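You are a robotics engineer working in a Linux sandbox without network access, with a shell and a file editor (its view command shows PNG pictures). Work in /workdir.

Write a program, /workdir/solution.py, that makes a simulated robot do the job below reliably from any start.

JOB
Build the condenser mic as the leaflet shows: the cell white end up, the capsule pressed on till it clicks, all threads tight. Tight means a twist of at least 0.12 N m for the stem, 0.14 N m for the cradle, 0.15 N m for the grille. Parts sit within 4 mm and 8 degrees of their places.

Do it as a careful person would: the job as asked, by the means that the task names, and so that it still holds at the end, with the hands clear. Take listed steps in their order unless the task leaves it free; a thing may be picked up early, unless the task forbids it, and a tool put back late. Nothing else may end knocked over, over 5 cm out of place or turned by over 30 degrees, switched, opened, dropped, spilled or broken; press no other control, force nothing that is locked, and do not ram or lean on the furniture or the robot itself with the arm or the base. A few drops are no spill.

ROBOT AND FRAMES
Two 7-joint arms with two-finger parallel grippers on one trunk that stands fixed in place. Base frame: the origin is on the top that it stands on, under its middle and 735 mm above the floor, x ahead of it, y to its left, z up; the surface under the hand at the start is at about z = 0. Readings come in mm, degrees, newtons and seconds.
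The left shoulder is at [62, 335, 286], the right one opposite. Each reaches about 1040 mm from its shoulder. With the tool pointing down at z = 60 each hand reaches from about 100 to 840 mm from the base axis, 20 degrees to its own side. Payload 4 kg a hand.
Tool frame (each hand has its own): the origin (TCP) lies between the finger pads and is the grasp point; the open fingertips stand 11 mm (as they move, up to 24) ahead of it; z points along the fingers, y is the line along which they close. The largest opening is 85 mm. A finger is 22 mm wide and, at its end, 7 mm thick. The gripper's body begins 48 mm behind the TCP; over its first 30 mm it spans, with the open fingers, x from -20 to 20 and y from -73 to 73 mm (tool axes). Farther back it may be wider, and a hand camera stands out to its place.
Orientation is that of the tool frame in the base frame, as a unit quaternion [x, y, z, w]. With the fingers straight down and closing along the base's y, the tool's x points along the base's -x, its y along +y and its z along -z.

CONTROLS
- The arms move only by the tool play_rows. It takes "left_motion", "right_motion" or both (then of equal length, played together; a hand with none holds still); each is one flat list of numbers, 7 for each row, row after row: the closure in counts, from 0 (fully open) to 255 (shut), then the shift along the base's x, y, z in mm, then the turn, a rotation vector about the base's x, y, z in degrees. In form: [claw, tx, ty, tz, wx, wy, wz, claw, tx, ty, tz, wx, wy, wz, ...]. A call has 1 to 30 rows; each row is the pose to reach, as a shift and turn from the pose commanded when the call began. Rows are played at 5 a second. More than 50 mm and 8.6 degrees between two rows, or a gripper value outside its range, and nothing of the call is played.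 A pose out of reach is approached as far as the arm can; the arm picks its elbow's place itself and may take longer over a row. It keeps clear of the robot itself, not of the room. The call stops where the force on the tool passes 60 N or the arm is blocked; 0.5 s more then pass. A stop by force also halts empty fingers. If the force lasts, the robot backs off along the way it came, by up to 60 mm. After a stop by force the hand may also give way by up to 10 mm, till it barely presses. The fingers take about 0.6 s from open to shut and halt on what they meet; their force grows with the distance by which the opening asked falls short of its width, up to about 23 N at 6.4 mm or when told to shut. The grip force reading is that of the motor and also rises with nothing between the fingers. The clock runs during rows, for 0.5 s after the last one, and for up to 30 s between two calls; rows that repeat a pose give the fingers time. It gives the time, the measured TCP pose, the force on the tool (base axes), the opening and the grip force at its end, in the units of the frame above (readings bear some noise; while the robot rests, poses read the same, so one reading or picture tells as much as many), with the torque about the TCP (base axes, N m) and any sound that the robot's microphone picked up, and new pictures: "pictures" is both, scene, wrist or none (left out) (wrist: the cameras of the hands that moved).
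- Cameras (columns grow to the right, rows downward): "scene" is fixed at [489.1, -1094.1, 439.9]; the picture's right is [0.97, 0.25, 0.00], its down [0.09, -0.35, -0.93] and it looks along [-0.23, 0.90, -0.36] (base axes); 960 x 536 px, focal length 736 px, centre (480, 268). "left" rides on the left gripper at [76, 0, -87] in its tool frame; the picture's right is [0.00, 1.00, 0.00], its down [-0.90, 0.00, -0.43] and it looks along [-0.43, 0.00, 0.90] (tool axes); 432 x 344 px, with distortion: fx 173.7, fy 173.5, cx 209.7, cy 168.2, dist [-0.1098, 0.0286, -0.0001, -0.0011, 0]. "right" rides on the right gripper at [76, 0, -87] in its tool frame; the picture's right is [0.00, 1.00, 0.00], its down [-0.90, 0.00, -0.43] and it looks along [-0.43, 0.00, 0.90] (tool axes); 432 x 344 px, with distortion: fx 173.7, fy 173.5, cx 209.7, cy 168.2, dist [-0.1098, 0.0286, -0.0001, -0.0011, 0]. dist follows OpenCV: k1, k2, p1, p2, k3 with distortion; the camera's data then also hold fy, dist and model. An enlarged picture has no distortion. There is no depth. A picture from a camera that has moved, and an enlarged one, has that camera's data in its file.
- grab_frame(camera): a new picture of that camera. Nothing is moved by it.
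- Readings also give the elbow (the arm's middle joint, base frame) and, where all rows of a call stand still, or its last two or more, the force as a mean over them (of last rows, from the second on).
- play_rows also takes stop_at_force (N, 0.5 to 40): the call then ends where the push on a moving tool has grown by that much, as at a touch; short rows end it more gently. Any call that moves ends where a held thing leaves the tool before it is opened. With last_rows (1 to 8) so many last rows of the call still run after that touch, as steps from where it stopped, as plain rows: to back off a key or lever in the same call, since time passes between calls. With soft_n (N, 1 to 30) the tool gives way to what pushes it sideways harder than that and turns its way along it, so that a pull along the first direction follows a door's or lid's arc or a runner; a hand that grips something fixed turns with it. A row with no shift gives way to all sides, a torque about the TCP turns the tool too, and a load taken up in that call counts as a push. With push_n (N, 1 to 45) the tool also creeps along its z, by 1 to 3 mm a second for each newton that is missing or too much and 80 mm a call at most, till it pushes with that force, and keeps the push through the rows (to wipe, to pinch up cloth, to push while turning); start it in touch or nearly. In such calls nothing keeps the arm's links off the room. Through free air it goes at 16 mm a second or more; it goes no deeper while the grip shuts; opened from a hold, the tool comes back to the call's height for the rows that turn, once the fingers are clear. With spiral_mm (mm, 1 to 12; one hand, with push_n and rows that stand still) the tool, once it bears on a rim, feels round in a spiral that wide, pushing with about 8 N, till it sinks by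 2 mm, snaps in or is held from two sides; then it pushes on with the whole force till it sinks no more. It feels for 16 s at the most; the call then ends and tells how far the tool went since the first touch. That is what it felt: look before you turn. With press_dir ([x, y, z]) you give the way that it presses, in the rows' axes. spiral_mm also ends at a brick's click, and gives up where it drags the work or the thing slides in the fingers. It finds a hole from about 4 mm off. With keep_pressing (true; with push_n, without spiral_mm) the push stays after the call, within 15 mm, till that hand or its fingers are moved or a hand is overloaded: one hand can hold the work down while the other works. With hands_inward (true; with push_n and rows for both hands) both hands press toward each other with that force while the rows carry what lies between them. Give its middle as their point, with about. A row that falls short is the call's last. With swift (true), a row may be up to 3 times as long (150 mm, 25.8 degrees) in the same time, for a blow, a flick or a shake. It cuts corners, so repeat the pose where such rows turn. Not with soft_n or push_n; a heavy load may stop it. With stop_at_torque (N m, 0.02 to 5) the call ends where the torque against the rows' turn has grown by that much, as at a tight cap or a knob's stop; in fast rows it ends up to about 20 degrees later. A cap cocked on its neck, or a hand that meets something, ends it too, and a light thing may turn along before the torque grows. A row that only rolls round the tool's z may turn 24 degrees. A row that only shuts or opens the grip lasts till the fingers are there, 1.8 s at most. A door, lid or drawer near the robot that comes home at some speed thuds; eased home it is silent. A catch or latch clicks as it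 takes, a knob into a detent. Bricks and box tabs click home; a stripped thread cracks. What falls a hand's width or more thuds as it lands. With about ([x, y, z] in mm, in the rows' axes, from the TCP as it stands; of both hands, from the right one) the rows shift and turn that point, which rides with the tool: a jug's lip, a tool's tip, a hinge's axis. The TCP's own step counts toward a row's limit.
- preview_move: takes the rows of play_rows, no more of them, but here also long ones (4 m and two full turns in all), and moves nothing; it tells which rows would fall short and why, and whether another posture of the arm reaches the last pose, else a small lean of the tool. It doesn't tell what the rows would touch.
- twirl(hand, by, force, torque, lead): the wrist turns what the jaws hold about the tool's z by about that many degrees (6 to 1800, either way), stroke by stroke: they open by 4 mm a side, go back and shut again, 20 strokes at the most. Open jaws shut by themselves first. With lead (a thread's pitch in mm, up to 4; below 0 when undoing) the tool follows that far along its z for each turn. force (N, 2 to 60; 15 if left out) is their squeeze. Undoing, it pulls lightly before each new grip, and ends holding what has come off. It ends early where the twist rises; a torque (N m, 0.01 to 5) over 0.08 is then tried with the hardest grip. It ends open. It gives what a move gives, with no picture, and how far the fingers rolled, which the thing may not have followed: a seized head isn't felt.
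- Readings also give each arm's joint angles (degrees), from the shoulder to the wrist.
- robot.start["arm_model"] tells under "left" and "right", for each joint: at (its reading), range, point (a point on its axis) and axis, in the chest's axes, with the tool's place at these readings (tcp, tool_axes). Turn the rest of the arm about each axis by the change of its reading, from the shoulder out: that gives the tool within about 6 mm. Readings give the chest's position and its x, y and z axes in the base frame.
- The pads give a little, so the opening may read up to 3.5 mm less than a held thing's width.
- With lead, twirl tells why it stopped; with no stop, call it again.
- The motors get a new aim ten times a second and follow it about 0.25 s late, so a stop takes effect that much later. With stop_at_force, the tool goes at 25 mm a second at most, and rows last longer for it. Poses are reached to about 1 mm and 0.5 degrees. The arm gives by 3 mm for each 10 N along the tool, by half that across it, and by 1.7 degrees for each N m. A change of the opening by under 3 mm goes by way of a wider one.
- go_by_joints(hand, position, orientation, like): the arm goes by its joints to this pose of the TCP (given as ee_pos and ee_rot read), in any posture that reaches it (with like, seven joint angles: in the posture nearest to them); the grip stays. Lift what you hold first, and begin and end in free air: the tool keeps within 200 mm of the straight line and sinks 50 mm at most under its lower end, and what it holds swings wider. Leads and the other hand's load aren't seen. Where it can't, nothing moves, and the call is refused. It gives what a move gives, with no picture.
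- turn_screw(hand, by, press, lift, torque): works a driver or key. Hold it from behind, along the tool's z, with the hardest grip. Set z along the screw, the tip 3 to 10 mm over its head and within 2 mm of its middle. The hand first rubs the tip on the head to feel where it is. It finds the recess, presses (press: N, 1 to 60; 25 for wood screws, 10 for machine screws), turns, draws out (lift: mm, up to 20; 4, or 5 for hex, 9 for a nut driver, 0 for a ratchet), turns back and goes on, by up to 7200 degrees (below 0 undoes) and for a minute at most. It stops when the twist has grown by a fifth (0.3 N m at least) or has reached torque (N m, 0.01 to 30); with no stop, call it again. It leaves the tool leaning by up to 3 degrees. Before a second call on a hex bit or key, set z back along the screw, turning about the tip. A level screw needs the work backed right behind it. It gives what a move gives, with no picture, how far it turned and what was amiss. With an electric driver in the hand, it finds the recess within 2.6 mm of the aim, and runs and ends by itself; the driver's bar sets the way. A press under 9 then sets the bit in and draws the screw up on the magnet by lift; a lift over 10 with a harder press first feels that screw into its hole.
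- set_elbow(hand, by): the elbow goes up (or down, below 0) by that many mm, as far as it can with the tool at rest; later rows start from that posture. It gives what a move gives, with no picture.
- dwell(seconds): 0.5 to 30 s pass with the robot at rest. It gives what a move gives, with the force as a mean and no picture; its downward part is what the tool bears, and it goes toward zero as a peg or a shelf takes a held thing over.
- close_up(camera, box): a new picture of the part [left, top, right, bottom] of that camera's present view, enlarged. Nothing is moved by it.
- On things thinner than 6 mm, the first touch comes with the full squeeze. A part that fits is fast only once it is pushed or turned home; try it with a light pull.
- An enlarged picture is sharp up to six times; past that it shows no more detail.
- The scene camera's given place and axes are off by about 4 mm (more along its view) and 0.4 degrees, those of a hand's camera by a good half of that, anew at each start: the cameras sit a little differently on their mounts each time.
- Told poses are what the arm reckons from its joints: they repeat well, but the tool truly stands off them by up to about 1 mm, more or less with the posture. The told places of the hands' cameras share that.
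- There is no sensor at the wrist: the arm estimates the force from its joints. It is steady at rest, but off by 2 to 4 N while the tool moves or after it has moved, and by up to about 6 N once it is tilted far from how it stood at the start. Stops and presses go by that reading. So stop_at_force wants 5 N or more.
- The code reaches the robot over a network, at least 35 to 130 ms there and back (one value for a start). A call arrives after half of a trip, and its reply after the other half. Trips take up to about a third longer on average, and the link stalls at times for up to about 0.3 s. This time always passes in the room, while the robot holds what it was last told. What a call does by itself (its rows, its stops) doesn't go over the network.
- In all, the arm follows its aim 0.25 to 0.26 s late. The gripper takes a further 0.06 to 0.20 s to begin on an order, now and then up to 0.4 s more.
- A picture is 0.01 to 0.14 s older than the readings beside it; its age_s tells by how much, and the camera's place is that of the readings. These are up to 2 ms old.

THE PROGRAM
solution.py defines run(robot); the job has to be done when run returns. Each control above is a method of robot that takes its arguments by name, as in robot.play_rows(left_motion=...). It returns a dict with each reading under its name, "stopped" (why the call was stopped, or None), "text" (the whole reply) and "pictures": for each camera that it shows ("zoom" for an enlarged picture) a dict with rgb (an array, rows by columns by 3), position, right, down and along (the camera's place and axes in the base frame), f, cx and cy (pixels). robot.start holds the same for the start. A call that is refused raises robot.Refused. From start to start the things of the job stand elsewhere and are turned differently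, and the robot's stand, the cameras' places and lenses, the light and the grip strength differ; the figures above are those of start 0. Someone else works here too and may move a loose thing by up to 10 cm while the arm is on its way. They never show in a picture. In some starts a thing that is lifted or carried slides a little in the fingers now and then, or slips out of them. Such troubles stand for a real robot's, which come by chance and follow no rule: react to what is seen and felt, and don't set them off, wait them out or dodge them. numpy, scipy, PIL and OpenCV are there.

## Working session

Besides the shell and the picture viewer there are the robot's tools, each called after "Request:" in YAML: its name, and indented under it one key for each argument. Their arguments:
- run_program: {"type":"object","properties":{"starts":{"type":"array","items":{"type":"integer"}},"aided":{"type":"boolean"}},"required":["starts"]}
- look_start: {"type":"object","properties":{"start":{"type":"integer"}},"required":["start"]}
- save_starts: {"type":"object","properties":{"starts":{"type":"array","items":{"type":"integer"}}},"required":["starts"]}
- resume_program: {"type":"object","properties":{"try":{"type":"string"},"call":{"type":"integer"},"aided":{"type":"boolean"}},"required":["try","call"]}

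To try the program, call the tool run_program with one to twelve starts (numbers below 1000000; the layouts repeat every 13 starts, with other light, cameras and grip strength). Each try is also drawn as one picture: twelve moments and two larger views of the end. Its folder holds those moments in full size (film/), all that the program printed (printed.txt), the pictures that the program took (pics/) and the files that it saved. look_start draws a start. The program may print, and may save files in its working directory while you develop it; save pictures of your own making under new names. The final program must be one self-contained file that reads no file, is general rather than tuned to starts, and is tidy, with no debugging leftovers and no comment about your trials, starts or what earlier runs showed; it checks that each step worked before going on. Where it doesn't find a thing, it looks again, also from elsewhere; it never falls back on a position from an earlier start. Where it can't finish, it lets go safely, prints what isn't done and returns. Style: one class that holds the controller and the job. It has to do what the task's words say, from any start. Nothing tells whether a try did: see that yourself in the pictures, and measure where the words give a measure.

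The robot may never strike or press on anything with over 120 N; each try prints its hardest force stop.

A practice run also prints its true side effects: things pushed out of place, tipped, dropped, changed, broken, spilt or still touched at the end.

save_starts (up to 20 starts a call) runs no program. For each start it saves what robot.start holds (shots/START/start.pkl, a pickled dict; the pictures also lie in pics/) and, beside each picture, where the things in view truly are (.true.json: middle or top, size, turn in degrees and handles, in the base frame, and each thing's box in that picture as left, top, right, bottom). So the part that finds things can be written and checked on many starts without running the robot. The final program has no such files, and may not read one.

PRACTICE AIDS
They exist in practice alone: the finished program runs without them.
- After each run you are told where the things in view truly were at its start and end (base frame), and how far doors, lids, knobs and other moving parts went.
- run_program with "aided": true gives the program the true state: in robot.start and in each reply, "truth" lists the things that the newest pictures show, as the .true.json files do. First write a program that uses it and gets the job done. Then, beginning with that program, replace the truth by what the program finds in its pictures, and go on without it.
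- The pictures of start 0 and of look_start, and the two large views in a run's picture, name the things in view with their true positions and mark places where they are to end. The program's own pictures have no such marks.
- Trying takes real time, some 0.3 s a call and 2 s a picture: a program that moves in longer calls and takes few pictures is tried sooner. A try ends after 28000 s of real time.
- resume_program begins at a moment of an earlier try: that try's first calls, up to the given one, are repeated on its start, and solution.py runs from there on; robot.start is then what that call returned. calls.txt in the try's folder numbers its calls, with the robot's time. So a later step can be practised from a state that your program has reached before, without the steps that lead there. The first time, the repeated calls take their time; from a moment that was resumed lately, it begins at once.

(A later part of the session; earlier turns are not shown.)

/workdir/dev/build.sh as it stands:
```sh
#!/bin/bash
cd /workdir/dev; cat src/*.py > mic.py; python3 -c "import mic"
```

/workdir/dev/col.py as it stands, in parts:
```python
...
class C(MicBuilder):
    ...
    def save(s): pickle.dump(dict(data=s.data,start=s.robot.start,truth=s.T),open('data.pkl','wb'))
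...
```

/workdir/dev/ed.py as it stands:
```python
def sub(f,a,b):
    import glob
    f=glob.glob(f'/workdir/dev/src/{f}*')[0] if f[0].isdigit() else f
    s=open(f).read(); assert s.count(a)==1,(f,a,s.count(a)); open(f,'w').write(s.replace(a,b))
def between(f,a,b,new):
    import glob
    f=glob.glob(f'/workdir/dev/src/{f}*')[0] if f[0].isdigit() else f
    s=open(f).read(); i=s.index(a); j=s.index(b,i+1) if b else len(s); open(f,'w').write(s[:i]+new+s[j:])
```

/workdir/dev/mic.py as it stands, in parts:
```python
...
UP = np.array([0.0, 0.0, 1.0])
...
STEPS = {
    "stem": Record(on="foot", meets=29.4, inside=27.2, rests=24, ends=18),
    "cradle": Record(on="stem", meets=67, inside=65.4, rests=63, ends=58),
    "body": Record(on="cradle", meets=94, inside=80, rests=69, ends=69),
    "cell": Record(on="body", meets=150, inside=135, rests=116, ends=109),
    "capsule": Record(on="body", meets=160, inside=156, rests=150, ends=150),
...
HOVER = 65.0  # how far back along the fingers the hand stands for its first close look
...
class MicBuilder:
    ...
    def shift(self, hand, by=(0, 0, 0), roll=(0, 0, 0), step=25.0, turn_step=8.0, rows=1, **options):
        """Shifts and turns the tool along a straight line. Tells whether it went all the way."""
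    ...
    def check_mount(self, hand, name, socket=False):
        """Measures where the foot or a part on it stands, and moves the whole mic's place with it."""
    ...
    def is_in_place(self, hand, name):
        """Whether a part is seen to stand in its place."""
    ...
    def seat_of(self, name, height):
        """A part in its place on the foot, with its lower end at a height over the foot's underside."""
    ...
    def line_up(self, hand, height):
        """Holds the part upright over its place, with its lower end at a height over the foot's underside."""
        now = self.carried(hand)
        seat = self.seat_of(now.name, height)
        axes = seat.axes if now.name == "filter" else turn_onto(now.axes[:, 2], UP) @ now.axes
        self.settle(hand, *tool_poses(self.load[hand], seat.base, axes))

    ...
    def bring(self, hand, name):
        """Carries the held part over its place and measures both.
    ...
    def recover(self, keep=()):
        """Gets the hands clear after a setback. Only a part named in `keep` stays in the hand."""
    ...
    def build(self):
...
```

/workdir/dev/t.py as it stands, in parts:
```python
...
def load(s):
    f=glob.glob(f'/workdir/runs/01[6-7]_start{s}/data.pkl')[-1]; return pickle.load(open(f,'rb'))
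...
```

Request:
run_program:
  starts: [72,70,75,77,78,81,82,84,85,86,89]

```text
start 72: the program ran to its end; ended at 718 s after 521 calls; force stops 0; side effects: none; picture: runs/031_start72/film.png
truly, at the start (base frame, mm): microphone body middle [268.0, 221.0, 50.0], turned -105.0 degrees; microphone cell middle [227.0, -78.0, 34.0], turned 117.0 degrees; trim ring middle [180.0, -195.0, 19.0], turned 180.0 degrees; pop filter middle [270.0, -170.0, 104.0], turned -90.0 degrees; stem middle [191.0, 230.0, 34.0], turned 136.0 degrees; cradle middle [90.0, 208.0, 18.0], turned 49.0 degrees; capsule middle [143.0, -55.0, 19.0], turned -13.0 degrees; grille middle [83.0, -45.0, 25.0], turned -7.0 degrees; microphone leaflet middle [475.0, 45.0, 133.0], turned -85.0 degrees; teal band t-shirt middle [405.0, 472.0, 36.0], its own corners (two of the hem, then the upper outer ends) [[326.0, 472.0, 2.0], [398.0, 483.0, 2.0], [452.0, 379.0, 1.0], [350.0, 555.0, 1.0]], the middle of its top edge [487.0, 459.0, 5.0], 19% lying open; microphone foot middle [225.0, 50.0, 29.0], turned -90.0 degrees; microphone board middle [225.0, 50.0, 18.0], turned -90.0 degrees
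truly, at the end (base frame, mm): microphone body middle [225.0, 50.0, 119.0], turned -90.0 degrees; pop filter middle [176.0, 52.0, 119.0], turned -93.0 degrees; cradle middle [225.0, 50.0, 85.0], turned -117.0 degrees; grille middle [225.0, 50.0, 177.0], turned -44.0 degrees
The microphone is built.

start 70: the program ran to its end; ended at 730 s after 520 calls; force stops 0; side effects: none; picture: runs/031_start70/film.png
truly, at the start (base frame, mm): microphone body middle [216.0, -49.0, 50.0], turned 26.0 degrees; microphone cell middle [288.0, -363.0, 25.0], turned -40.0 degrees; trim ring middle [477.0, -435.0, 19.0], turned -135.0 degrees; pop filter middle [523.0, -353.0, 104.0], turned -45.0 degrees; stem middle [360.0, -308.0, 34.0], turned -18.0 degrees; cradle middle [178.0, -212.0, 25.0], turned -74.0 degrees; capsule middle [172.0, -321.0, 10.0], turned 32.0 degrees; grille middle [456.0, -258.0, 34.0], turned -137.0 degrees; microphone leaflet middle [530.0, -91.0, 133.0], turned -43.0 degrees; microphone foot middle [336.0, -230.0, 29.0], turned -45.0 degrees; microphone board middle [336.0, -230.0, 18.0], turned -45.0 degrees; teal band t-shirt middle [165.0, 196.0, 36.0], its own corners (two of the hem, then the upper outer ends) [[108.0, 140.0, 2.0], [152.0, 198.0, 2.0], [263.0, 164.0, 1.0], [67.0, 216.0, 1.0]], the middle of its top edge [232.0, 245.0, 5.0], 19% lying open
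truly, at the end (base frame, mm): microphone body middle [334.0, -230.0, 119.0], turned 14.0 degrees; microphone cell middle [335.0, -230.0, 143.0], turned 22.0 degrees; trim ring middle [335.0, -229.0, 150.0], turned -118.0 degrees; pop filter middle [300.0, -264.0, 119.0], turned -45.0 degrees; stem middle [335.0, -229.0, 52.0], turned -169.0 degrees; cradle middle [335.0, -229.0, 85.0], turned 17.0 degrees; capsule middle [334.0, -230.0, 169.0], turned 65.0 degrees; grille middle [334.0, -230.0, 177.0], turned 100.0 degrees
The microphone is built.

start 75: the program ran to its end; ended at 731 s after 538 calls; force stops 0; side effects: none; picture: runs/031_start75/film.png
truly, at the start (base frame, mm): microphone body middle [153.0, -87.0, 50.0], turned 173.0 degrees; microphone cell middle [441.0, -351.0, 34.0], turned 13.0 degrees; trim ring middle [477.0, -435.0, 19.0], turned -135.0 degrees; pop filter middle [523.0, -354.0, 104.0], turned -45.0 degrees; stem middle [445.0, -271.0, 34.0], turned 51.0 degrees; cradle middle [255.0, -377.0, 18.0], turned -17.0 degrees; capsule middle [190.0, -264.0, 10.0], turned -62.0 degrees; grille middle [385.0, -392.0, 34.0], turned -176.0 degrees; microphone leaflet middle [504.0, -53.0, 133.0], turned -37.0 degrees; microphone foot middle [336.0, -230.0, 29.0], turned -45.0 degrees; microphone board middle [336.0, -230.0, 18.0], turned -45.0 degrees; orange band t-shirt middle [754.0, -408.0, 36.0], its own corners (two of the hem, then the upper outer ends) [[811.0, -352.0, 2.0], [767.0, -410.0, 2.0], [656.0, -376.0, 1.0], [852.0, -428.0, 1.0]], the middle of its top edge [687.0, -457.0, 5.0], 19% lying open; teal band t-shirt middle [165.0, 195.0, 36.0], its own corners (two of the hem, then the upper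 outer ends) [[108.0, 140.0, 2.0], [152.0, 198.0, 2.0], [263.0, 164.0, 1.0], [67.0, 216.0, 1.0]], the middle of its top edge [232.0, 245.0, 5.0], 19% lying open
truly, at the end (base frame, mm): microphone body middle [336.0, -230.0, 119.0], turned 129.0 degrees; microphone cell middle [336.0, -230.0, 143.0], turned 62.0 degrees; trim ring middle [336.0, -230.0, 150.0], turned -74.0 degrees; pop filter middle [299.0, -266.0, 119.0], turned -46.0 degrees; stem middle [336.0, -230.0, 52.0], turned 95.0 degrees; cradle middle [336.0, -230.0, 85.0], turned 163.0 degrees; capsule middle [336.0, -230.0, 169.0], turned -60.0 degrees; grille middle [336.0, -230.0, 177.0], turned 18.0 degrees
Setback: the cradle was not where it had been.
The microphone is built.

start 77: the program ran to its end; ended at 853 s after 580 calls; force stops 0; side effects: none; picture: runs/031_start77/film.png
truly, at the start (base frame, mm): microphone body middle [188.0, -317.0, 41.0], turned 146.0 degrees; microphone cell middle [288.0, -306.0, 34.0], turned 97.0 degrees; trim ring middle [477.0, -435.0, 19.0], turned -135.0 degrees; pop filter middle [523.0, -353.0, 104.0], turned -45.0 degrees; stem middle [556.0, -281.0, 10.0], turned -45.0 degrees; cradle middle [168.0, -48.0, 27.0], turned 14.0 degrees; capsule middle [621.0, -338.0, 10.0], turned 159.0 degrees; grille middle [421.0, -306.0, 34.0], turned 178.0 degrees; microphone leaflet middle [501.0, -32.0, 133.0], turned -52.0 degrees; microphone foot middle [336.0, -230.0, 29.0], turned -45.0 degrees; microphone board middle [336.0, -230.0, 18.0], turned -45.0 degrees; teal band t-shirt middle [165.0, 196.0, 36.0], its own corners (two of the hem, then the upper outer ends) [[108.0, 140.0, 2.0], [152.0, 198.0, 2.0], [263.0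, 164.0, 1.0], [67.0, 216.0, 1.0]], the middle of its top edge [232.0, 245.0, 5.0], 19% lying open
truly, at the end (base frame, mm): microphone body middle [336.0, -228.0, 119.0], turned 147.0 degrees; microphone cell middle [336.0, -228.0, 143.0], turned 96.0 degrees; trim ring middle [336.0, -229.0, 150.0], turned -90.0 degrees; pop filter middle [301.0, -263.0, 119.0], turned -45.0 degrees; stem middle [336.0, -229.0, 52.0], turned -51.0 degrees; cradle middle [336.0, -229.0, 85.0], turned 148.0 degrees; capsule middle [336.0, -228.0, 169.0], turned 167.0 degrees; grille middle [336.0, -228.0, 177.0], turned 31.0 degrees
Setback: the body was not where it had been.
Setback: the filter did not go in.
The microphone is built.

start 78: the program ran to its end; ended at 819 s after 610 calls; force stops 0; side effects: none; picture: runs/031_start78/film.png
truly, at the start (base frame, mm): microphone body middle [171.0, -301.0, 41.0], turned -145.0 degrees; microphone cell middle [140.0, -200.0, 25.0], turned -123.0 degrees; trim ring middle [477.0, -435.0, 19.0], turned -135.0 degrees; pop filter middle [523.0, -353.0, 104.0], turned -45.0 degrees; stem middle [165.0, -37.0, 34.0], turned 38.0 degrees; cradle middle [223.0, -66.0, 27.0], turned -161.0 degrees; capsule middle [607.0, -434.0, 10.0], turned 37.0 degrees; grille middle [610.0, -322.0, 22.0], turned -50.0 degrees; microphone leaflet middle [467.0, -55.0, 133.0], turned -45.0 degrees; microphone foot middle [336.0, -230.0, 29.0], turned -45.0 degrees; microphone board middle [336.0, -230.0, 18.0], turned -45.0 degrees
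truly, at the end (base frame, mm): microphone body middle [335.0, -231.0, 119.0], turned -69.0 degrees; trim ring middle [336.0, -232.0, 150.0], turned -104.0 degrees; pop filter middle [301.0, -265.0, 119.0], turned -46.0 degrees; stem middle [336.0, -231.0, 52.0], turned 167.0 degrees; cradle middle [336.0, -231.0, 85.0], turned -42.0 degrees; capsule middle [335.0, -231.0, 169.0], turned 98.0 degrees; grille middle [335.0, -231.0, 177.0], turned 32.0 degrees
Setback: the body is not between the fingers.
Setback: the grille is not between the fingers.
The microphone is built.

start 81: the program ran to its end; ended at 841 s after 591 calls; force stops 0; side effects: none; picture: runs/031_start81/film.png
truly, at the start (base frame, mm): microphone body middle [216.0, -9.0, 50.0], turned -123.0 degrees; microphone cell middle [423.0, -289.0, 34.0], turned 15.0 degrees; trim ring middle [477.0, -435.0, 19.0], turned -135.0 degrees; pop filter middle [523.0, -354.0, 104.0], turned -45.0 degrees; stem middle [456.0, -177.0, 18.0], turned -137.0 degrees; cradle middle [139.0, -41.0, 27.0], turned -101.0 degrees; capsule middle [559.0, -479.0, 10.0], turned 44.0 degrees; grille middle [175.0, -226.0, 29.0], turned 178.0 degrees; microphone leaflet middle [521.0, -86.0, 133.0], turned -45.0 degrees; microphone foot middle [336.0, -230.0, 29.0], turned -45.0 degrees; orange band t-shirt middle [754.0, -408.0, 36.0], its own corners (two of the hem, then the upper outer ends) [[811.0, -352.0, 2.0], [767.0, -410.0, 2.0], [656.0, -376.0, 1.0], [852.0, -428.0, 1.0]], the middle of its top edge [687.0, -457.0, 5.0], 19% lying open; microphone board middle [336.0, -230.0, 18.0], turned -45.0 degrees
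truly, at the end (base frame, mm): microphone body middle [335.0, -230.0, 119.0], turned -169.0 degrees; microphone cell middle [335.0, -230.0, 143.0], turned 15.0 degrees; trim ring middle [335.0, -230.0, 150.0], turned -75.0 degrees; pop filter middle [300.0, -264.0, 119.0], turned -45.0 degrees; stem middle [335.0, -229.0, 52.0], turned 74.0 degrees; cradle middle [335.0, -229.0, 85.0], turned 19.0 degrees; capsule middle [335.0, -230.0, 169.0], turned 52.0 degrees; grille middle [335.0, -230.0, 177.0], turned -121.0 degrees
Setback: the capsule was not where it had been.
Setback: the grille was not where it had been.
The microphone is built.

start 82: the program ran to its end; ended at 981 s after 663 calls; force stops 0; side effects: none; picture: runs/031_start82/film.png
truly, at the start (base frame, mm): microphone body middle [138.0, -47.0, 50.0], turned 3.0 degrees; microphone cell middle [161.0, -342.0, 25.0], turned 101.0 degrees; trim ring middle [442.0, -470.0, 19.0], turned -135.0 degrees; pop filter middle [488.0, -389.0, 104.0], turned -45.0 degrees; stem middle [149.0, -284.0, 25.0], turned 100.0 degrees; cradle middle [165.0, -168.0, 27.0], turned -129.0 degrees; capsule middle [569.0, -342.0, 10.0], turned 75.0 degrees; grille middle [185.0, -409.0, 25.0], turned -154.0 degrees; microphone leaflet middle [469.0, -78.0, 133.0], turned -45.0 degrees; microphone foot middle [301.0, -265.0, 29.0], turned -45.0 degrees; microphone board middle [301.0, -265.0, 18.0], turned -45.0 degrees; orange band t-shirt middle [719.0, -443.0, 36.0], its own corners (two of the hem, then the upper outer ends) [[776.0, -387.0, 2.0], [732.0, -446.0, 2.0], [621.0, -411.0, 1.0], [817.0, -463.0, 1.0]], the middle of its top edge [652.0, -492.0, 5.0], 19% lying open
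truly, at the end (base frame, mm): microphone body middle [300.0, -265.0, 119.0], turned 78.0 degrees; trim ring middle [300.0, -265.0, 150.0], turned -120.0 degrees; pop filter middle [264.0, -299.0, 119.0], turned -46.0 degrees; stem middle [299.0, -265.0, 52.0], turned -169.0 degrees; cradle middle [299.0, -265.0, 85.0], turned 95.0 degrees; capsule middle [300.0, -265.0, 169.0], turned -5.0 degrees; grille middle [300.0, -265.0, 177.0], turned -124.0 degrees
Setback: the grille was not where it had been.
The microphone is built.

start 84: the program ran to its end; ended at 959 s after 654 calls; force stops 0; side effects: none; picture: runs/031_start84/film.png
truly, at the start (base frame, mm): microphone body middle [89.0, -195.0, 41.0], turned 155.0 degrees; microphone cell middle [351.0, -443.0, 34.0], turned 95.0 degrees; trim ring middle [230.0, -445.0, 19.0], turned 180.0 degrees; pop filter middle [320.0, -420.0, 104.0], turned -90.0 degrees; cradle middle [219.0, -44.0, 27.0], turned -46.0 degrees; capsule middle [173.0, -344.0, 14.0], turned 36.0 degrees; grille middle [158.0, -276.0, 25.0], turned -122.0 degrees; microphone leaflet middle [515.0, -157.0, 133.0], turned -92.0 degrees; orange band t-shirt middle [445.0, -622.0, 36.0], its own corners (two of the hem, then the upper outer ends) [[524.0, -623.0, 2.0], [452.0, -633.0, 2.0], [398.0, -530.0, 1.0], [500.0, -705.0, 1.0]], the middle of its top edge [363.0, -609.0, 5.0], 19% lying open; microphone foot middle [275.0, -200.0, 29.0], turned -90.0 degrees; microphone board middle [275.0, -200.0, 18.0], turned -90.0 degrees; teal band t-shirt middle [455.0, 222.0, 36.0], its own corners (two of the hem, then the upper outer ends) [[376.0, 222.0, 2.0], [448.0, 233.0, 2.0], [502.0, 129.0, 1.0],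 [400.0, 305.0, 1.0]], the middle of its top edge [537.0, 209.0, 5.0], 19% lying open
truly, at the end (base frame, mm): microphone body middle [275.0, -198.0, 119.0], turned 171.0 degrees; microphone cell middle [275.0, -199.0, 143.0], turned -171.0 degrees; trim ring middle [276.0, -198.0, 150.0], turned -149.0 degrees; pop filter middle [227.0, -196.0, 119.0], turned -93.0 degrees; stem middle [275.0, -199.0, 52.0], turned 4.0 degrees; cradle middle [275.0, -199.0, 85.0], turned 71.0 degrees; grille middle [275.0, -198.0, 177.0], turned -78.0 degrees
Setback: the grille did not go in.
Setback: the grille did not go in.
The microphone is built.

start 85: the program ran to its end; ended at 737 s after 541 calls; force stops 0; side effects: none; picture: runs/031_start85/film.png
truly, at the start (base frame, mm): microphone body middle [268.0, 221.0, 50.0], turned -105.0 degrees; microphone cell middle [227.0, -78.0, 34.0], turned 117.0 degrees; trim ring middle [180.0, -195.0, 19.0], turned 180.0 degrees; pop filter middle [270.0, -170.0, 104.0], turned -90.0 degrees; stem middle [191.0, 230.0, 34.0], turned 136.0 degrees; cradle middle [90.0, 208.0, 18.0], turned 49.0 degrees; capsule middle [143.0, -55.0, 19.0], turned -13.0 degrees; grille middle [83.0, -45.0, 25.0], turned -7.0 degrees; microphone leaflet middle [475.0, 45.0, 133.0], turned -86.0 degrees; teal band t-shirt middle [405.0, 472.0, 36.0], its own corners (two of the hem, then the upper outer ends) [[326.0, 472.0, 2.0], [398.0, 483.0, 2.0], [452.0, 379.0, 1.0], [350.0, 555.0, 1.0]], the middle of its top edge [487.0, 459.0, 5.0], 19% lying open; orange band t-shirt middle [395.0, -372.0, 36.0], its own corners (two of the hem, then the upper outer ends) [[474.0, -373.0, 2.0], [402.0, -383.0, 2.0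], [348.0, -280.0, 1.0], [450.0, -455.0, 1.0]], the middle of its top edge [313.0, -359.0, 5.0], 19% lying open; microphone foot middle [225.0, 50.0, 29.0], turned -90.0 degrees; microphone board middle [225.0, 50.0, 18.0], turned -90.0 degrees
truly, at the end (base frame, mm): microphone body middle [225.0, 51.0, 119.0], turned -90.0 degrees; microphone cell middle [225.0, 51.0, 143.0], turned 100.0 degrees; pop filter middle [177.0, 51.0, 119.0], turned -90.0 degrees; stem middle [225.0, 51.0, 52.0], turned 105.0 degrees; cradle middle [225.0, 51.0, 85.0], turned -116.0 degrees; grille middle [225.0, 51.0, 177.0], turned 140.0 degrees
Setback: the capsule did not go in.
Setback: the grille was not where it had been.
The microphone is built.

start 86: the program ran to its end; ended at 209 s after 196 calls; force stops 0; side effects: none; picture: runs/031_start86/film.png
truly, at the start (base frame, mm): microphone body middle [228.0, -20.0, 50.0], turned 106.0 degrees; microphone cell middle [203.0, -266.0, 7.0], turned 135.0 degrees; trim ring middle [477.0, -435.0, 19.0], turned -135.0 degrees; pop filter middle [523.0, -353.0, 104.0], turned -45.0 degrees; stem middle [194.0, -349.0, 25.0], turned 39.0 degrees; cradle middle [149.0, -251.0, 18.0], turned 130.0 degrees; capsule middle [511.0, -401.0, 19.0], turned 128.0 degrees; grille middle [293.0, -416.0, 25.0], turned -163.0 degrees; microphone leaflet middle [530.0, -113.0, 133.0], turned -41.0 degrees; microphone foot middle [336.0, -230.0, 29.0], turned -45.0 degrees; microphone board middle [336.0, -230.0, 18.0], turned -45.0 degrees; orange band t-shirt middle [754.0, -407.0, 36.0], its own corners (two of the hem, then the upper outer ends) [[811.0, -352.0, 2.0], [767.0, -410.0, 2.0], [656.0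, -376.0, 1.0], [852.0, -428.0, 1.0]], the middle of its top edge [687.0, -457.0, 5.0], 19% lying open
truly, at the end (base frame, mm): microphone body middle [228.0, -20.0, 50.0], turned 106.0 degrees; microphone cell middle [203.0, -266.0, 7.0], turned 135.0 degrees; trim ring middle [477.0, -435.0, 19.0], turned -135.0 degrees; pop filter middle [523.0, -353.0, 104.0], turned -45.0 degrees; stem middle [361.0, -212.0, 35.0], turned 128.0 degrees; cradle middle [149.0, -251.0, 18.0], turned 130.0 degrees; capsule middle [511.0, -401.0, 19.0], turned 128.0 degrees; grille middle [293.0, -416.0, 25.0], turned -163.0 degrees
Setback: the stem is not where it should be.
Setback: the stem is not where it should be.
Setback: the stem is not where it should be.
Setback: the stem is not where it should be.
Setback: the stem is not where it should be.
Setback: the stem is not where it should be.
Setback: the stem is not where it should be.
Setback: the stem is not where it should be.
Setback: the stem is not where it should be.
Setback: the stem is not where it should be.
Not done: stem, cradle, body, cell, capsule, ring, grille, filter.

start 89: the program ran to its end; ended at 917 s after 632 calls; force stops 0; side effects: none; picture: runs/031_start89/film.png
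truly, at the start (base frame, mm): microphone body middle [153.0, -152.0, 50.0], turned 78.0 degrees; microphone cell middle [358.0, -154.0, 7.0], turned -45.0 degrees; trim ring middle [442.0, -470.0, 19.0], turned -135.0 degrees; pop filter middle [488.0, -389.0, 104.0], turned -45.0 degrees; stem middle [306.0, -455.0, 25.0], turned -79.0 degrees; cradle middle [155.0, -402.0, 18.0], turned -22.0 degrees; capsule middle [525.0, -380.0, 19.0], turned -50.0 degrees; grille middle [253.0, -395.0, 25.0], turned -38.0 degrees; microphone leaflet middle [509.0, -121.0, 133.0], turned -46.0 degrees; orange band t-shirt middle [719.0, -443.0, 36.0], its own corners (two of the hem, then the upper outer ends) [[776.0, -387.0, 2.0], [732.0, -446.0, 2.0], [620.0, -411.0, 1.0], [817.0, -463.0, 1.0]], the middle of its top edge [652.0, -492.0, 5.0], 19% lying open; microphone foot middle [301.0, -265.0, 29.0], turned -45.0 degrees; microphone board middle [301.0, -265.0, 18.0], turned -45.0 degrees; teal band t-shirt middle [129.0, 160.0, 36.0], its own corners (two of the hem, then the upper outer ends) [[73.0, 105.0, 2.0], [117.0, 163.0, 2.0], [228.0, 128.0, 1.0], [32.0, 180.0, 1.0]], the middle of its top edge [197.0, 210.0, 5.0], 19% lying open
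truly, at the end (base frame, mm): microphone body middle [301.0, -267.0, 119.0], turned 135.0 degrees; microphone cell middle [301.0, -267.0, 143.0], turned 92.0 degrees; trim ring middle [300.0, -267.0, 150.0], turned -105.0 degrees; pop filter middle [265.0, -300.0, 119.0], turned -45.0 degrees; stem middle [300.0, -266.0, 52.0], turned 100.0 degrees; cradle middle [300.0, -266.0, 85.0], turned 128.0 degrees; capsule middle [301.0, -267.0, 169.0], turned 40.0 degrees; grille middle [301.0, -267.0, 177.0], turned 122.0 degrees
The microphone is built.
```

```bash
cd /workdir; awk '{c=$4; if(c!=p){if(p!="")printf "%s x%d #%s @%s | ",substr(p,1,2),n,k,t; n=0; t=$2;k=$1}; n++; p=c}' runs/031_start86/calls.txt | cut -c1-1500; echo; python3 - <<'E'
import glob
from PIL import Image,ImageDraw
F=sorted(glob.glob('/workdir/runs/031_start86/pics/*_zoom.png'),key=lambda f:int(f.split('/')[-1].split('_')[0]))[25:43]
W=Image.new('RGB',(1500,199*3))
for i,f in enumerate(F):
    im=Image.open(f).resize((250,199)); ImageDraw.Draw(im).text((2,2),f.split('/')[-1][:3],fill='yellow'); W.paste(im,(250*(i%6),199*(i//6)))
W.save('/tmp/s.png')
E
grep -n "def regrip" -A12 solution.py; grep -n "def inspect" -A22 solution.py
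```

```text
pl x1 #1 @0.8 | cl x2 #2 @0.9 | pl x1 #4 @3.4 | cl x2 #5 @3.5 | gr x1 #7 @5.0 | cl x2 #8 @5.3 | go x2 #10 @9.5 | pl x1 #12 @13.1 | go x1 #13 @23.7 | cl x7 #14 @23.8 | pl x1 #21 @25.9 | go x1 #22 @28.0 | cl x6 #23 @28.1 | pl x1 #29 @30.1 | go x1 #30 @33.0 | cl x6 #31 @33.1 | go x2 #37 @66.3 | pl x1 #39 @70.0 | go x2 #40 @73.7 | cl x1 #42 @77.6 | pl x4 #43 @78.6 | cl x1 #47 @81.2 | pl x9 #48 @82.0 | go x2 #57 @98.9 | cl x3 #59 @99.9 | pl x4 #62 @102.7 | cl x1 #66 @105.3 | pl x8 #67 @106.6 | go x1 #75 @116.3 | cl x1 #76 @116.4 | pl x1 #77 @118.0 | cl x7 #78 @118.1 | pl x3 #85 @121.3 | go x1 #88 @125.7 | cl x1 #89 @125.8 | pl x1 #90 @127.4 | cl x6 #91 @127.5 | pl x3 #97 @130.4 | go x1 #100 @134.7 | cl x1 #101 @134.8 | pl x1 #102 @136.5 | cl x6 #103 @136.6 | pl x3 #109 @139.2 | go x1 #112 @143.6 | cl x1 #113 @143.7 | pl x1 #114 @145.3 | cl x6 #115 @145.4 | pl x3 #121 @148.3 | go x1 #124 @152.6 | cl x1 #125 @152.7 | pl x1 #126 @154.3 | cl x6 #127 @154.4 | pl x3 #133 @157.2 | go x1 #136 @161.5 | cl x1 #137 @161.6 | pl x1 #138 @163.3 | cl x6 #139 @163.4 | pl x3 #145 @166.2 | go x1 #148 @170.5 | cl x1 #149 @170.7 | pl x1 #150 @172.2 | cl x6 #151 @172.4 | pl x3 #157 @175.1 | go x1 #160 @179.5 | cl x1 #161 @179.6 | pl x1 #162 @181.2 | cl x6 #163 @181.3 | pl x3 #169 @184.1 | go x1 #172 @188.4 | cl x1 #173 @188.5 | pl x1 #174 @190.1 | cl x6 #175 @190.2 | pl x3 #181 @193.1 | go x1 #184 @197.5 | cl x1 #185 @197.7 | pl x1 #186 @199.3 | cl x6 #187 @199.4 | pl x2 #193 @202.2 | 

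1965:    def regrip(self, hand, name):
1966-        """Takes hold, from straight above, of a part that is on the foot already."""
1967-        grasps, height = top_grasps(name), STEPS[name].ends
1968-        if name in THREADS:
1969-            height += THREADS[name].pitch * max(self.turn_left(name), 0) / 360
1970-        self.things[name] = self.seat_of(name, height)
1971-        self.grip(hand, GRIPS[name].width + PLAY)
1972-        i = self.travel_over_seat(hand, name, [part[:SPINS] for part in grasps], height + HOVER)
1973-        self.check_mount(hand, name)
1974-        self.reach_in(hand, name, *on_thing(self.seat_of(name, height), grasps[0][i], grasps[1][i]), 35)
1975-        self.close_on(hand, name)
1976-
1977-    def fasten(self, hand, name, firm):
1583:    def inspect(self, hand, name):
1584-        """Checks from above a part that was put on, if need be from two sides, and else seeks it on the table."""
1585-        if name == "filter":
1586-            self.look_from(hand, (90, 70, 110, -90))
1587-        if self.is_in_place(hand, name):
1588-            return
1589-        camera = self.pose(hand)[1][:, 0] @ self.things["foot"].axes
1590-        self.look_from(hand, np.degrees(np.arctan2(camera[1], camera[0])) + np.array([45, -45]))
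1591-        if self.is_in_place(hand, name):
1592-            return
1593-        seat = self.things[name]
1594-        self.put_on.remove(name)
1595-        self.survey(lost=name)
1596-        if name in self.things:
1597-            self.turned[name] = 0.0
1598-            raise Setback(f"the {name} did not stay on")
1599-        self.things[name] = seat
1600-        self.put_on.append(name)
1601-        self.unseen.add(name)
1602-
1603-    # -----------------------------------------------------------------------------------------
1604-    # Choosing grasps and places
1605-    # -----------------------------------------------------------------------------------------
```

View /tmp/s.png

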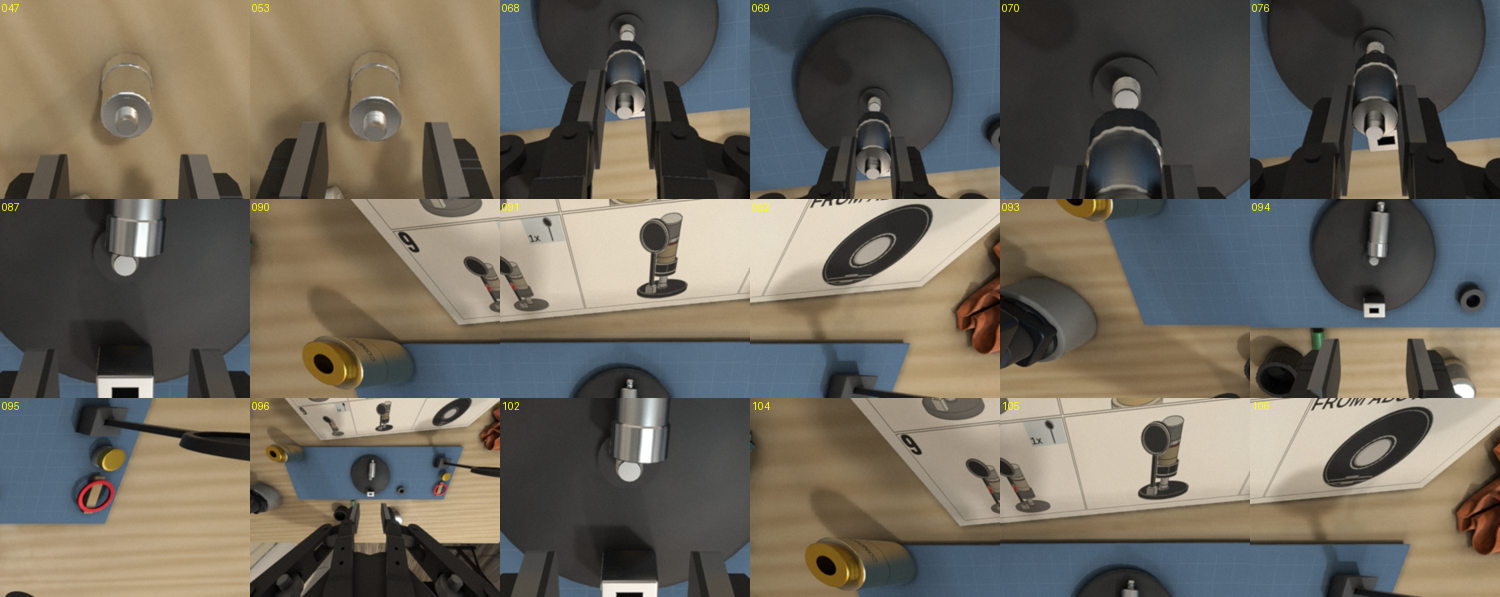

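```bash
cd /workdir/dev; python3 - <<'E'
from ed import *
sub('60','''        if self.is_in_place(hand, name):
            return
        seat = self.things[name]
        self.put_on.remove(name)
''','''        if not self.is_in_place(hand, name):
            self.seek_fallen(name)

    def seek_fallen(self, name):
        """Seeks on the table the last part that was put on. If it isn't there, it is taken to be on but unseen."""
        seat = self.things[name]
        self.put_on.remove(name)
''')
import glob
f=[f for f in glob.glob('src/*.py') if 'def regrip' in open(f).read()][0]
sub(f,'''height + HOVER)
        self.check_mount(hand, name)
''','''height + HOVER)
        try:
            self.check_mount(hand, name)
        except Setback:
            if name == self.put_on[-1]:
                self.recover()
                self.seek_fallen(name)
            raise
''')
E
./build.sh; diff solution_031.py mic.py; cat > topple.py <<'E'
import sys; sys.path.insert(0,'/workdir/dev')
from mic import *
class D(MicBuilder):
    forced=False
    def insert(s,hand,name):
        stem=[t for t in s.robot.start['truth'] if t['name']=='stem']
        if name=='stem' and not s.forced and not (stem and abs(stem[0]['centre'][1]+349)<5):
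            s.forced=True; s.bring(hand,name); s.line_up(hand,STEPS[name].meets+3); s.shift(hand,s.things['foot'].axes@(0,30,0)); s.shift(hand,-16*UP,step=4)
            s.load[hand]=None; s.things[name]=s.seat_of(name,24); s.put_on.append(name); print('forced miss'); return False
        return super().insert(hand,name)
def run(robot): D(robot).build()
E
cp topple.py ../solution.py
```

```text
1591,1592c1591,1595
<         if self.is_in_place(hand, name):
<             return
---
>         if not self.is_in_place(hand, name):
>             self.seek_fallen(name)
> 
>     def seek_fallen(self, name):
>         """Seeks on the table the last part that was put on. If it isn't there, it is taken to be on but unseen."""
1973c1976,1982
<         self.check_mount(hand, name)
---
>         try:
>             self.check_mount(hand, name)
>         except Setback:
>             if name == self.put_on[-1]:
>                 self.recover()
>                 self.seek_fallen(name)
>             raise
```

Request:
run_program:
  starts: [86,74]
  aided: true

```text
start 86: the program ran to its end; ended at 929 s after 649 calls; force stops 0; side effects: none; picture: runs/032_start86/film.png
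truly, at the start (base frame, mm): microphone body middle [228.0, -20.0, 50.0], turned 106.0 degrees; microphone cell middle [203.0, -266.0, 7.0], turned 135.0 degrees; trim ring middle [477.0, -435.0, 19.0], turned -135.0 degrees; pop filter middle [523.0, -353.0, 104.0], turned -45.0 degrees; stem middle [194.0, -349.0, 25.0], turned 39.0 degrees; cradle middle [149.0, -251.0, 18.0], turned 130.0 degrees; capsule middle [511.0, -401.0, 19.0], turned 128.0 degrees; grille middle [293.0, -416.0, 25.0], turned -163.0 degrees; microphone leaflet middle [530.0, -113.0, 133.0], turned -41.0 degrees; microphone foot middle [336.0, -230.0, 29.0], turned -45.0 degrees; microphone board middle [336.0, -230.0, 18.0], turned -45.0 degrees; orange band t-shirt middle [754.0, -407.0, 36.0], its own corners (two of the hem, then the upper outer ends) [[811.0, -352.0, 2.0], [767.0, -410.0, 2.0], [656.0, -376.0, 1.0], [852.0, -428.0, 1.0]], the middle of its top edge [687.0, -457.0, 5.0], 19% lying open
truly, at the end (base frame, mm): microphone body middle [336.0, -230.0, 119.0], turned 58.0 degrees; trim ring middle [335.0, -230.0, 150.0], turned -111.0 degrees; pop filter middle [301.0, -264.0, 119.0], turned -46.0 degrees; stem middle [337.0, -230.0, 52.0], turned 143.0 degrees; cradle middle [337.0, -230.0, 85.0], turned 172.0 degrees; capsule middle [336.0, -230.0, 169.0], turned -84.0 degrees; grille middle [336.0, -230.0, 177.0], turned 81.0 degrees
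Setback: the body is not between the fingers.
The microphone is built.

start 74: the program ran to its end; ended at 855 s after 652 calls; force stops 0; side effects: none; picture: runs/032_start74/film.png
truly, at the start (base frame, mm): microphone body middle [315.0, -105.0, 50.0], turned 55.0 degrees; microphone cell middle [465.0, -572.0, 25.0], turned 124.0 degrees; trim ring middle [477.0, -435.0, 19.0], turned -135.0 degrees; pop filter middle [523.0, -353.0, 104.0], turned -45.0 degrees; stem middle [441.0, -314.0, 34.0], turned 24.0 degrees; cradle middle [143.0, -61.0, 27.0], turned 29.0 degrees; capsule middle [240.0, -128.0, 19.0], turned 162.0 degrees; grille middle [236.0, -317.0, 25.0], turned -139.0 degrees; microphone leaflet middle [520.0, -97.0, 133.0], turned -46.0 degrees; microphone foot middle [336.0, -230.0, 29.0], turned -45.0 degrees; microphone board middle [336.0, -230.0, 18.0], turned -45.0 degrees; orange band t-shirt middle [754.0, -407.0, 36.0], its own corners (two of the hem, then the upper outer ends) [[811.0, -352.0, 2.0], [767.0, -410.0, 2.0], [656.0, -376.0, 1.0], [852.0, -428.0, 1.0]], the middle of its top edge [687.0, -457.0, 5.0], 19% lying open
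truly, at the end (base frame, mm): microphone body middle [334.0, -229.0, 119.0], turned 20.0 degrees; microphone cell middle [335.0, -229.0, 143.0], turned 175.0 degrees; trim ring middle [335.0, -229.0, 150.0], turned -94.0 degrees; pop filter middle [299.0, -263.0, 119.0], turned -47.0 degrees; stem middle [335.0, -229.0, 52.0], turned 127.0 degrees; cradle middle [335.0, -229.0, 85.0], turned 39.0 degrees; grille middle [334.0, -229.0, 177.0], turned 3.0 degrees
forced miss
Setback: the stem did not stay on.
Setback: the stem does not get tight.
The microphone is built.
```

```bash
cd /workdir; cp dev/solution_031.py solution.py
```

```text
(no output)
```

```bash
cd /workdir; cmp solution.py runs/031_start89/solution.py && echo "solution.py is the version of the last unaided run"
```

```text
solution.py is the version of the last unaided run
```

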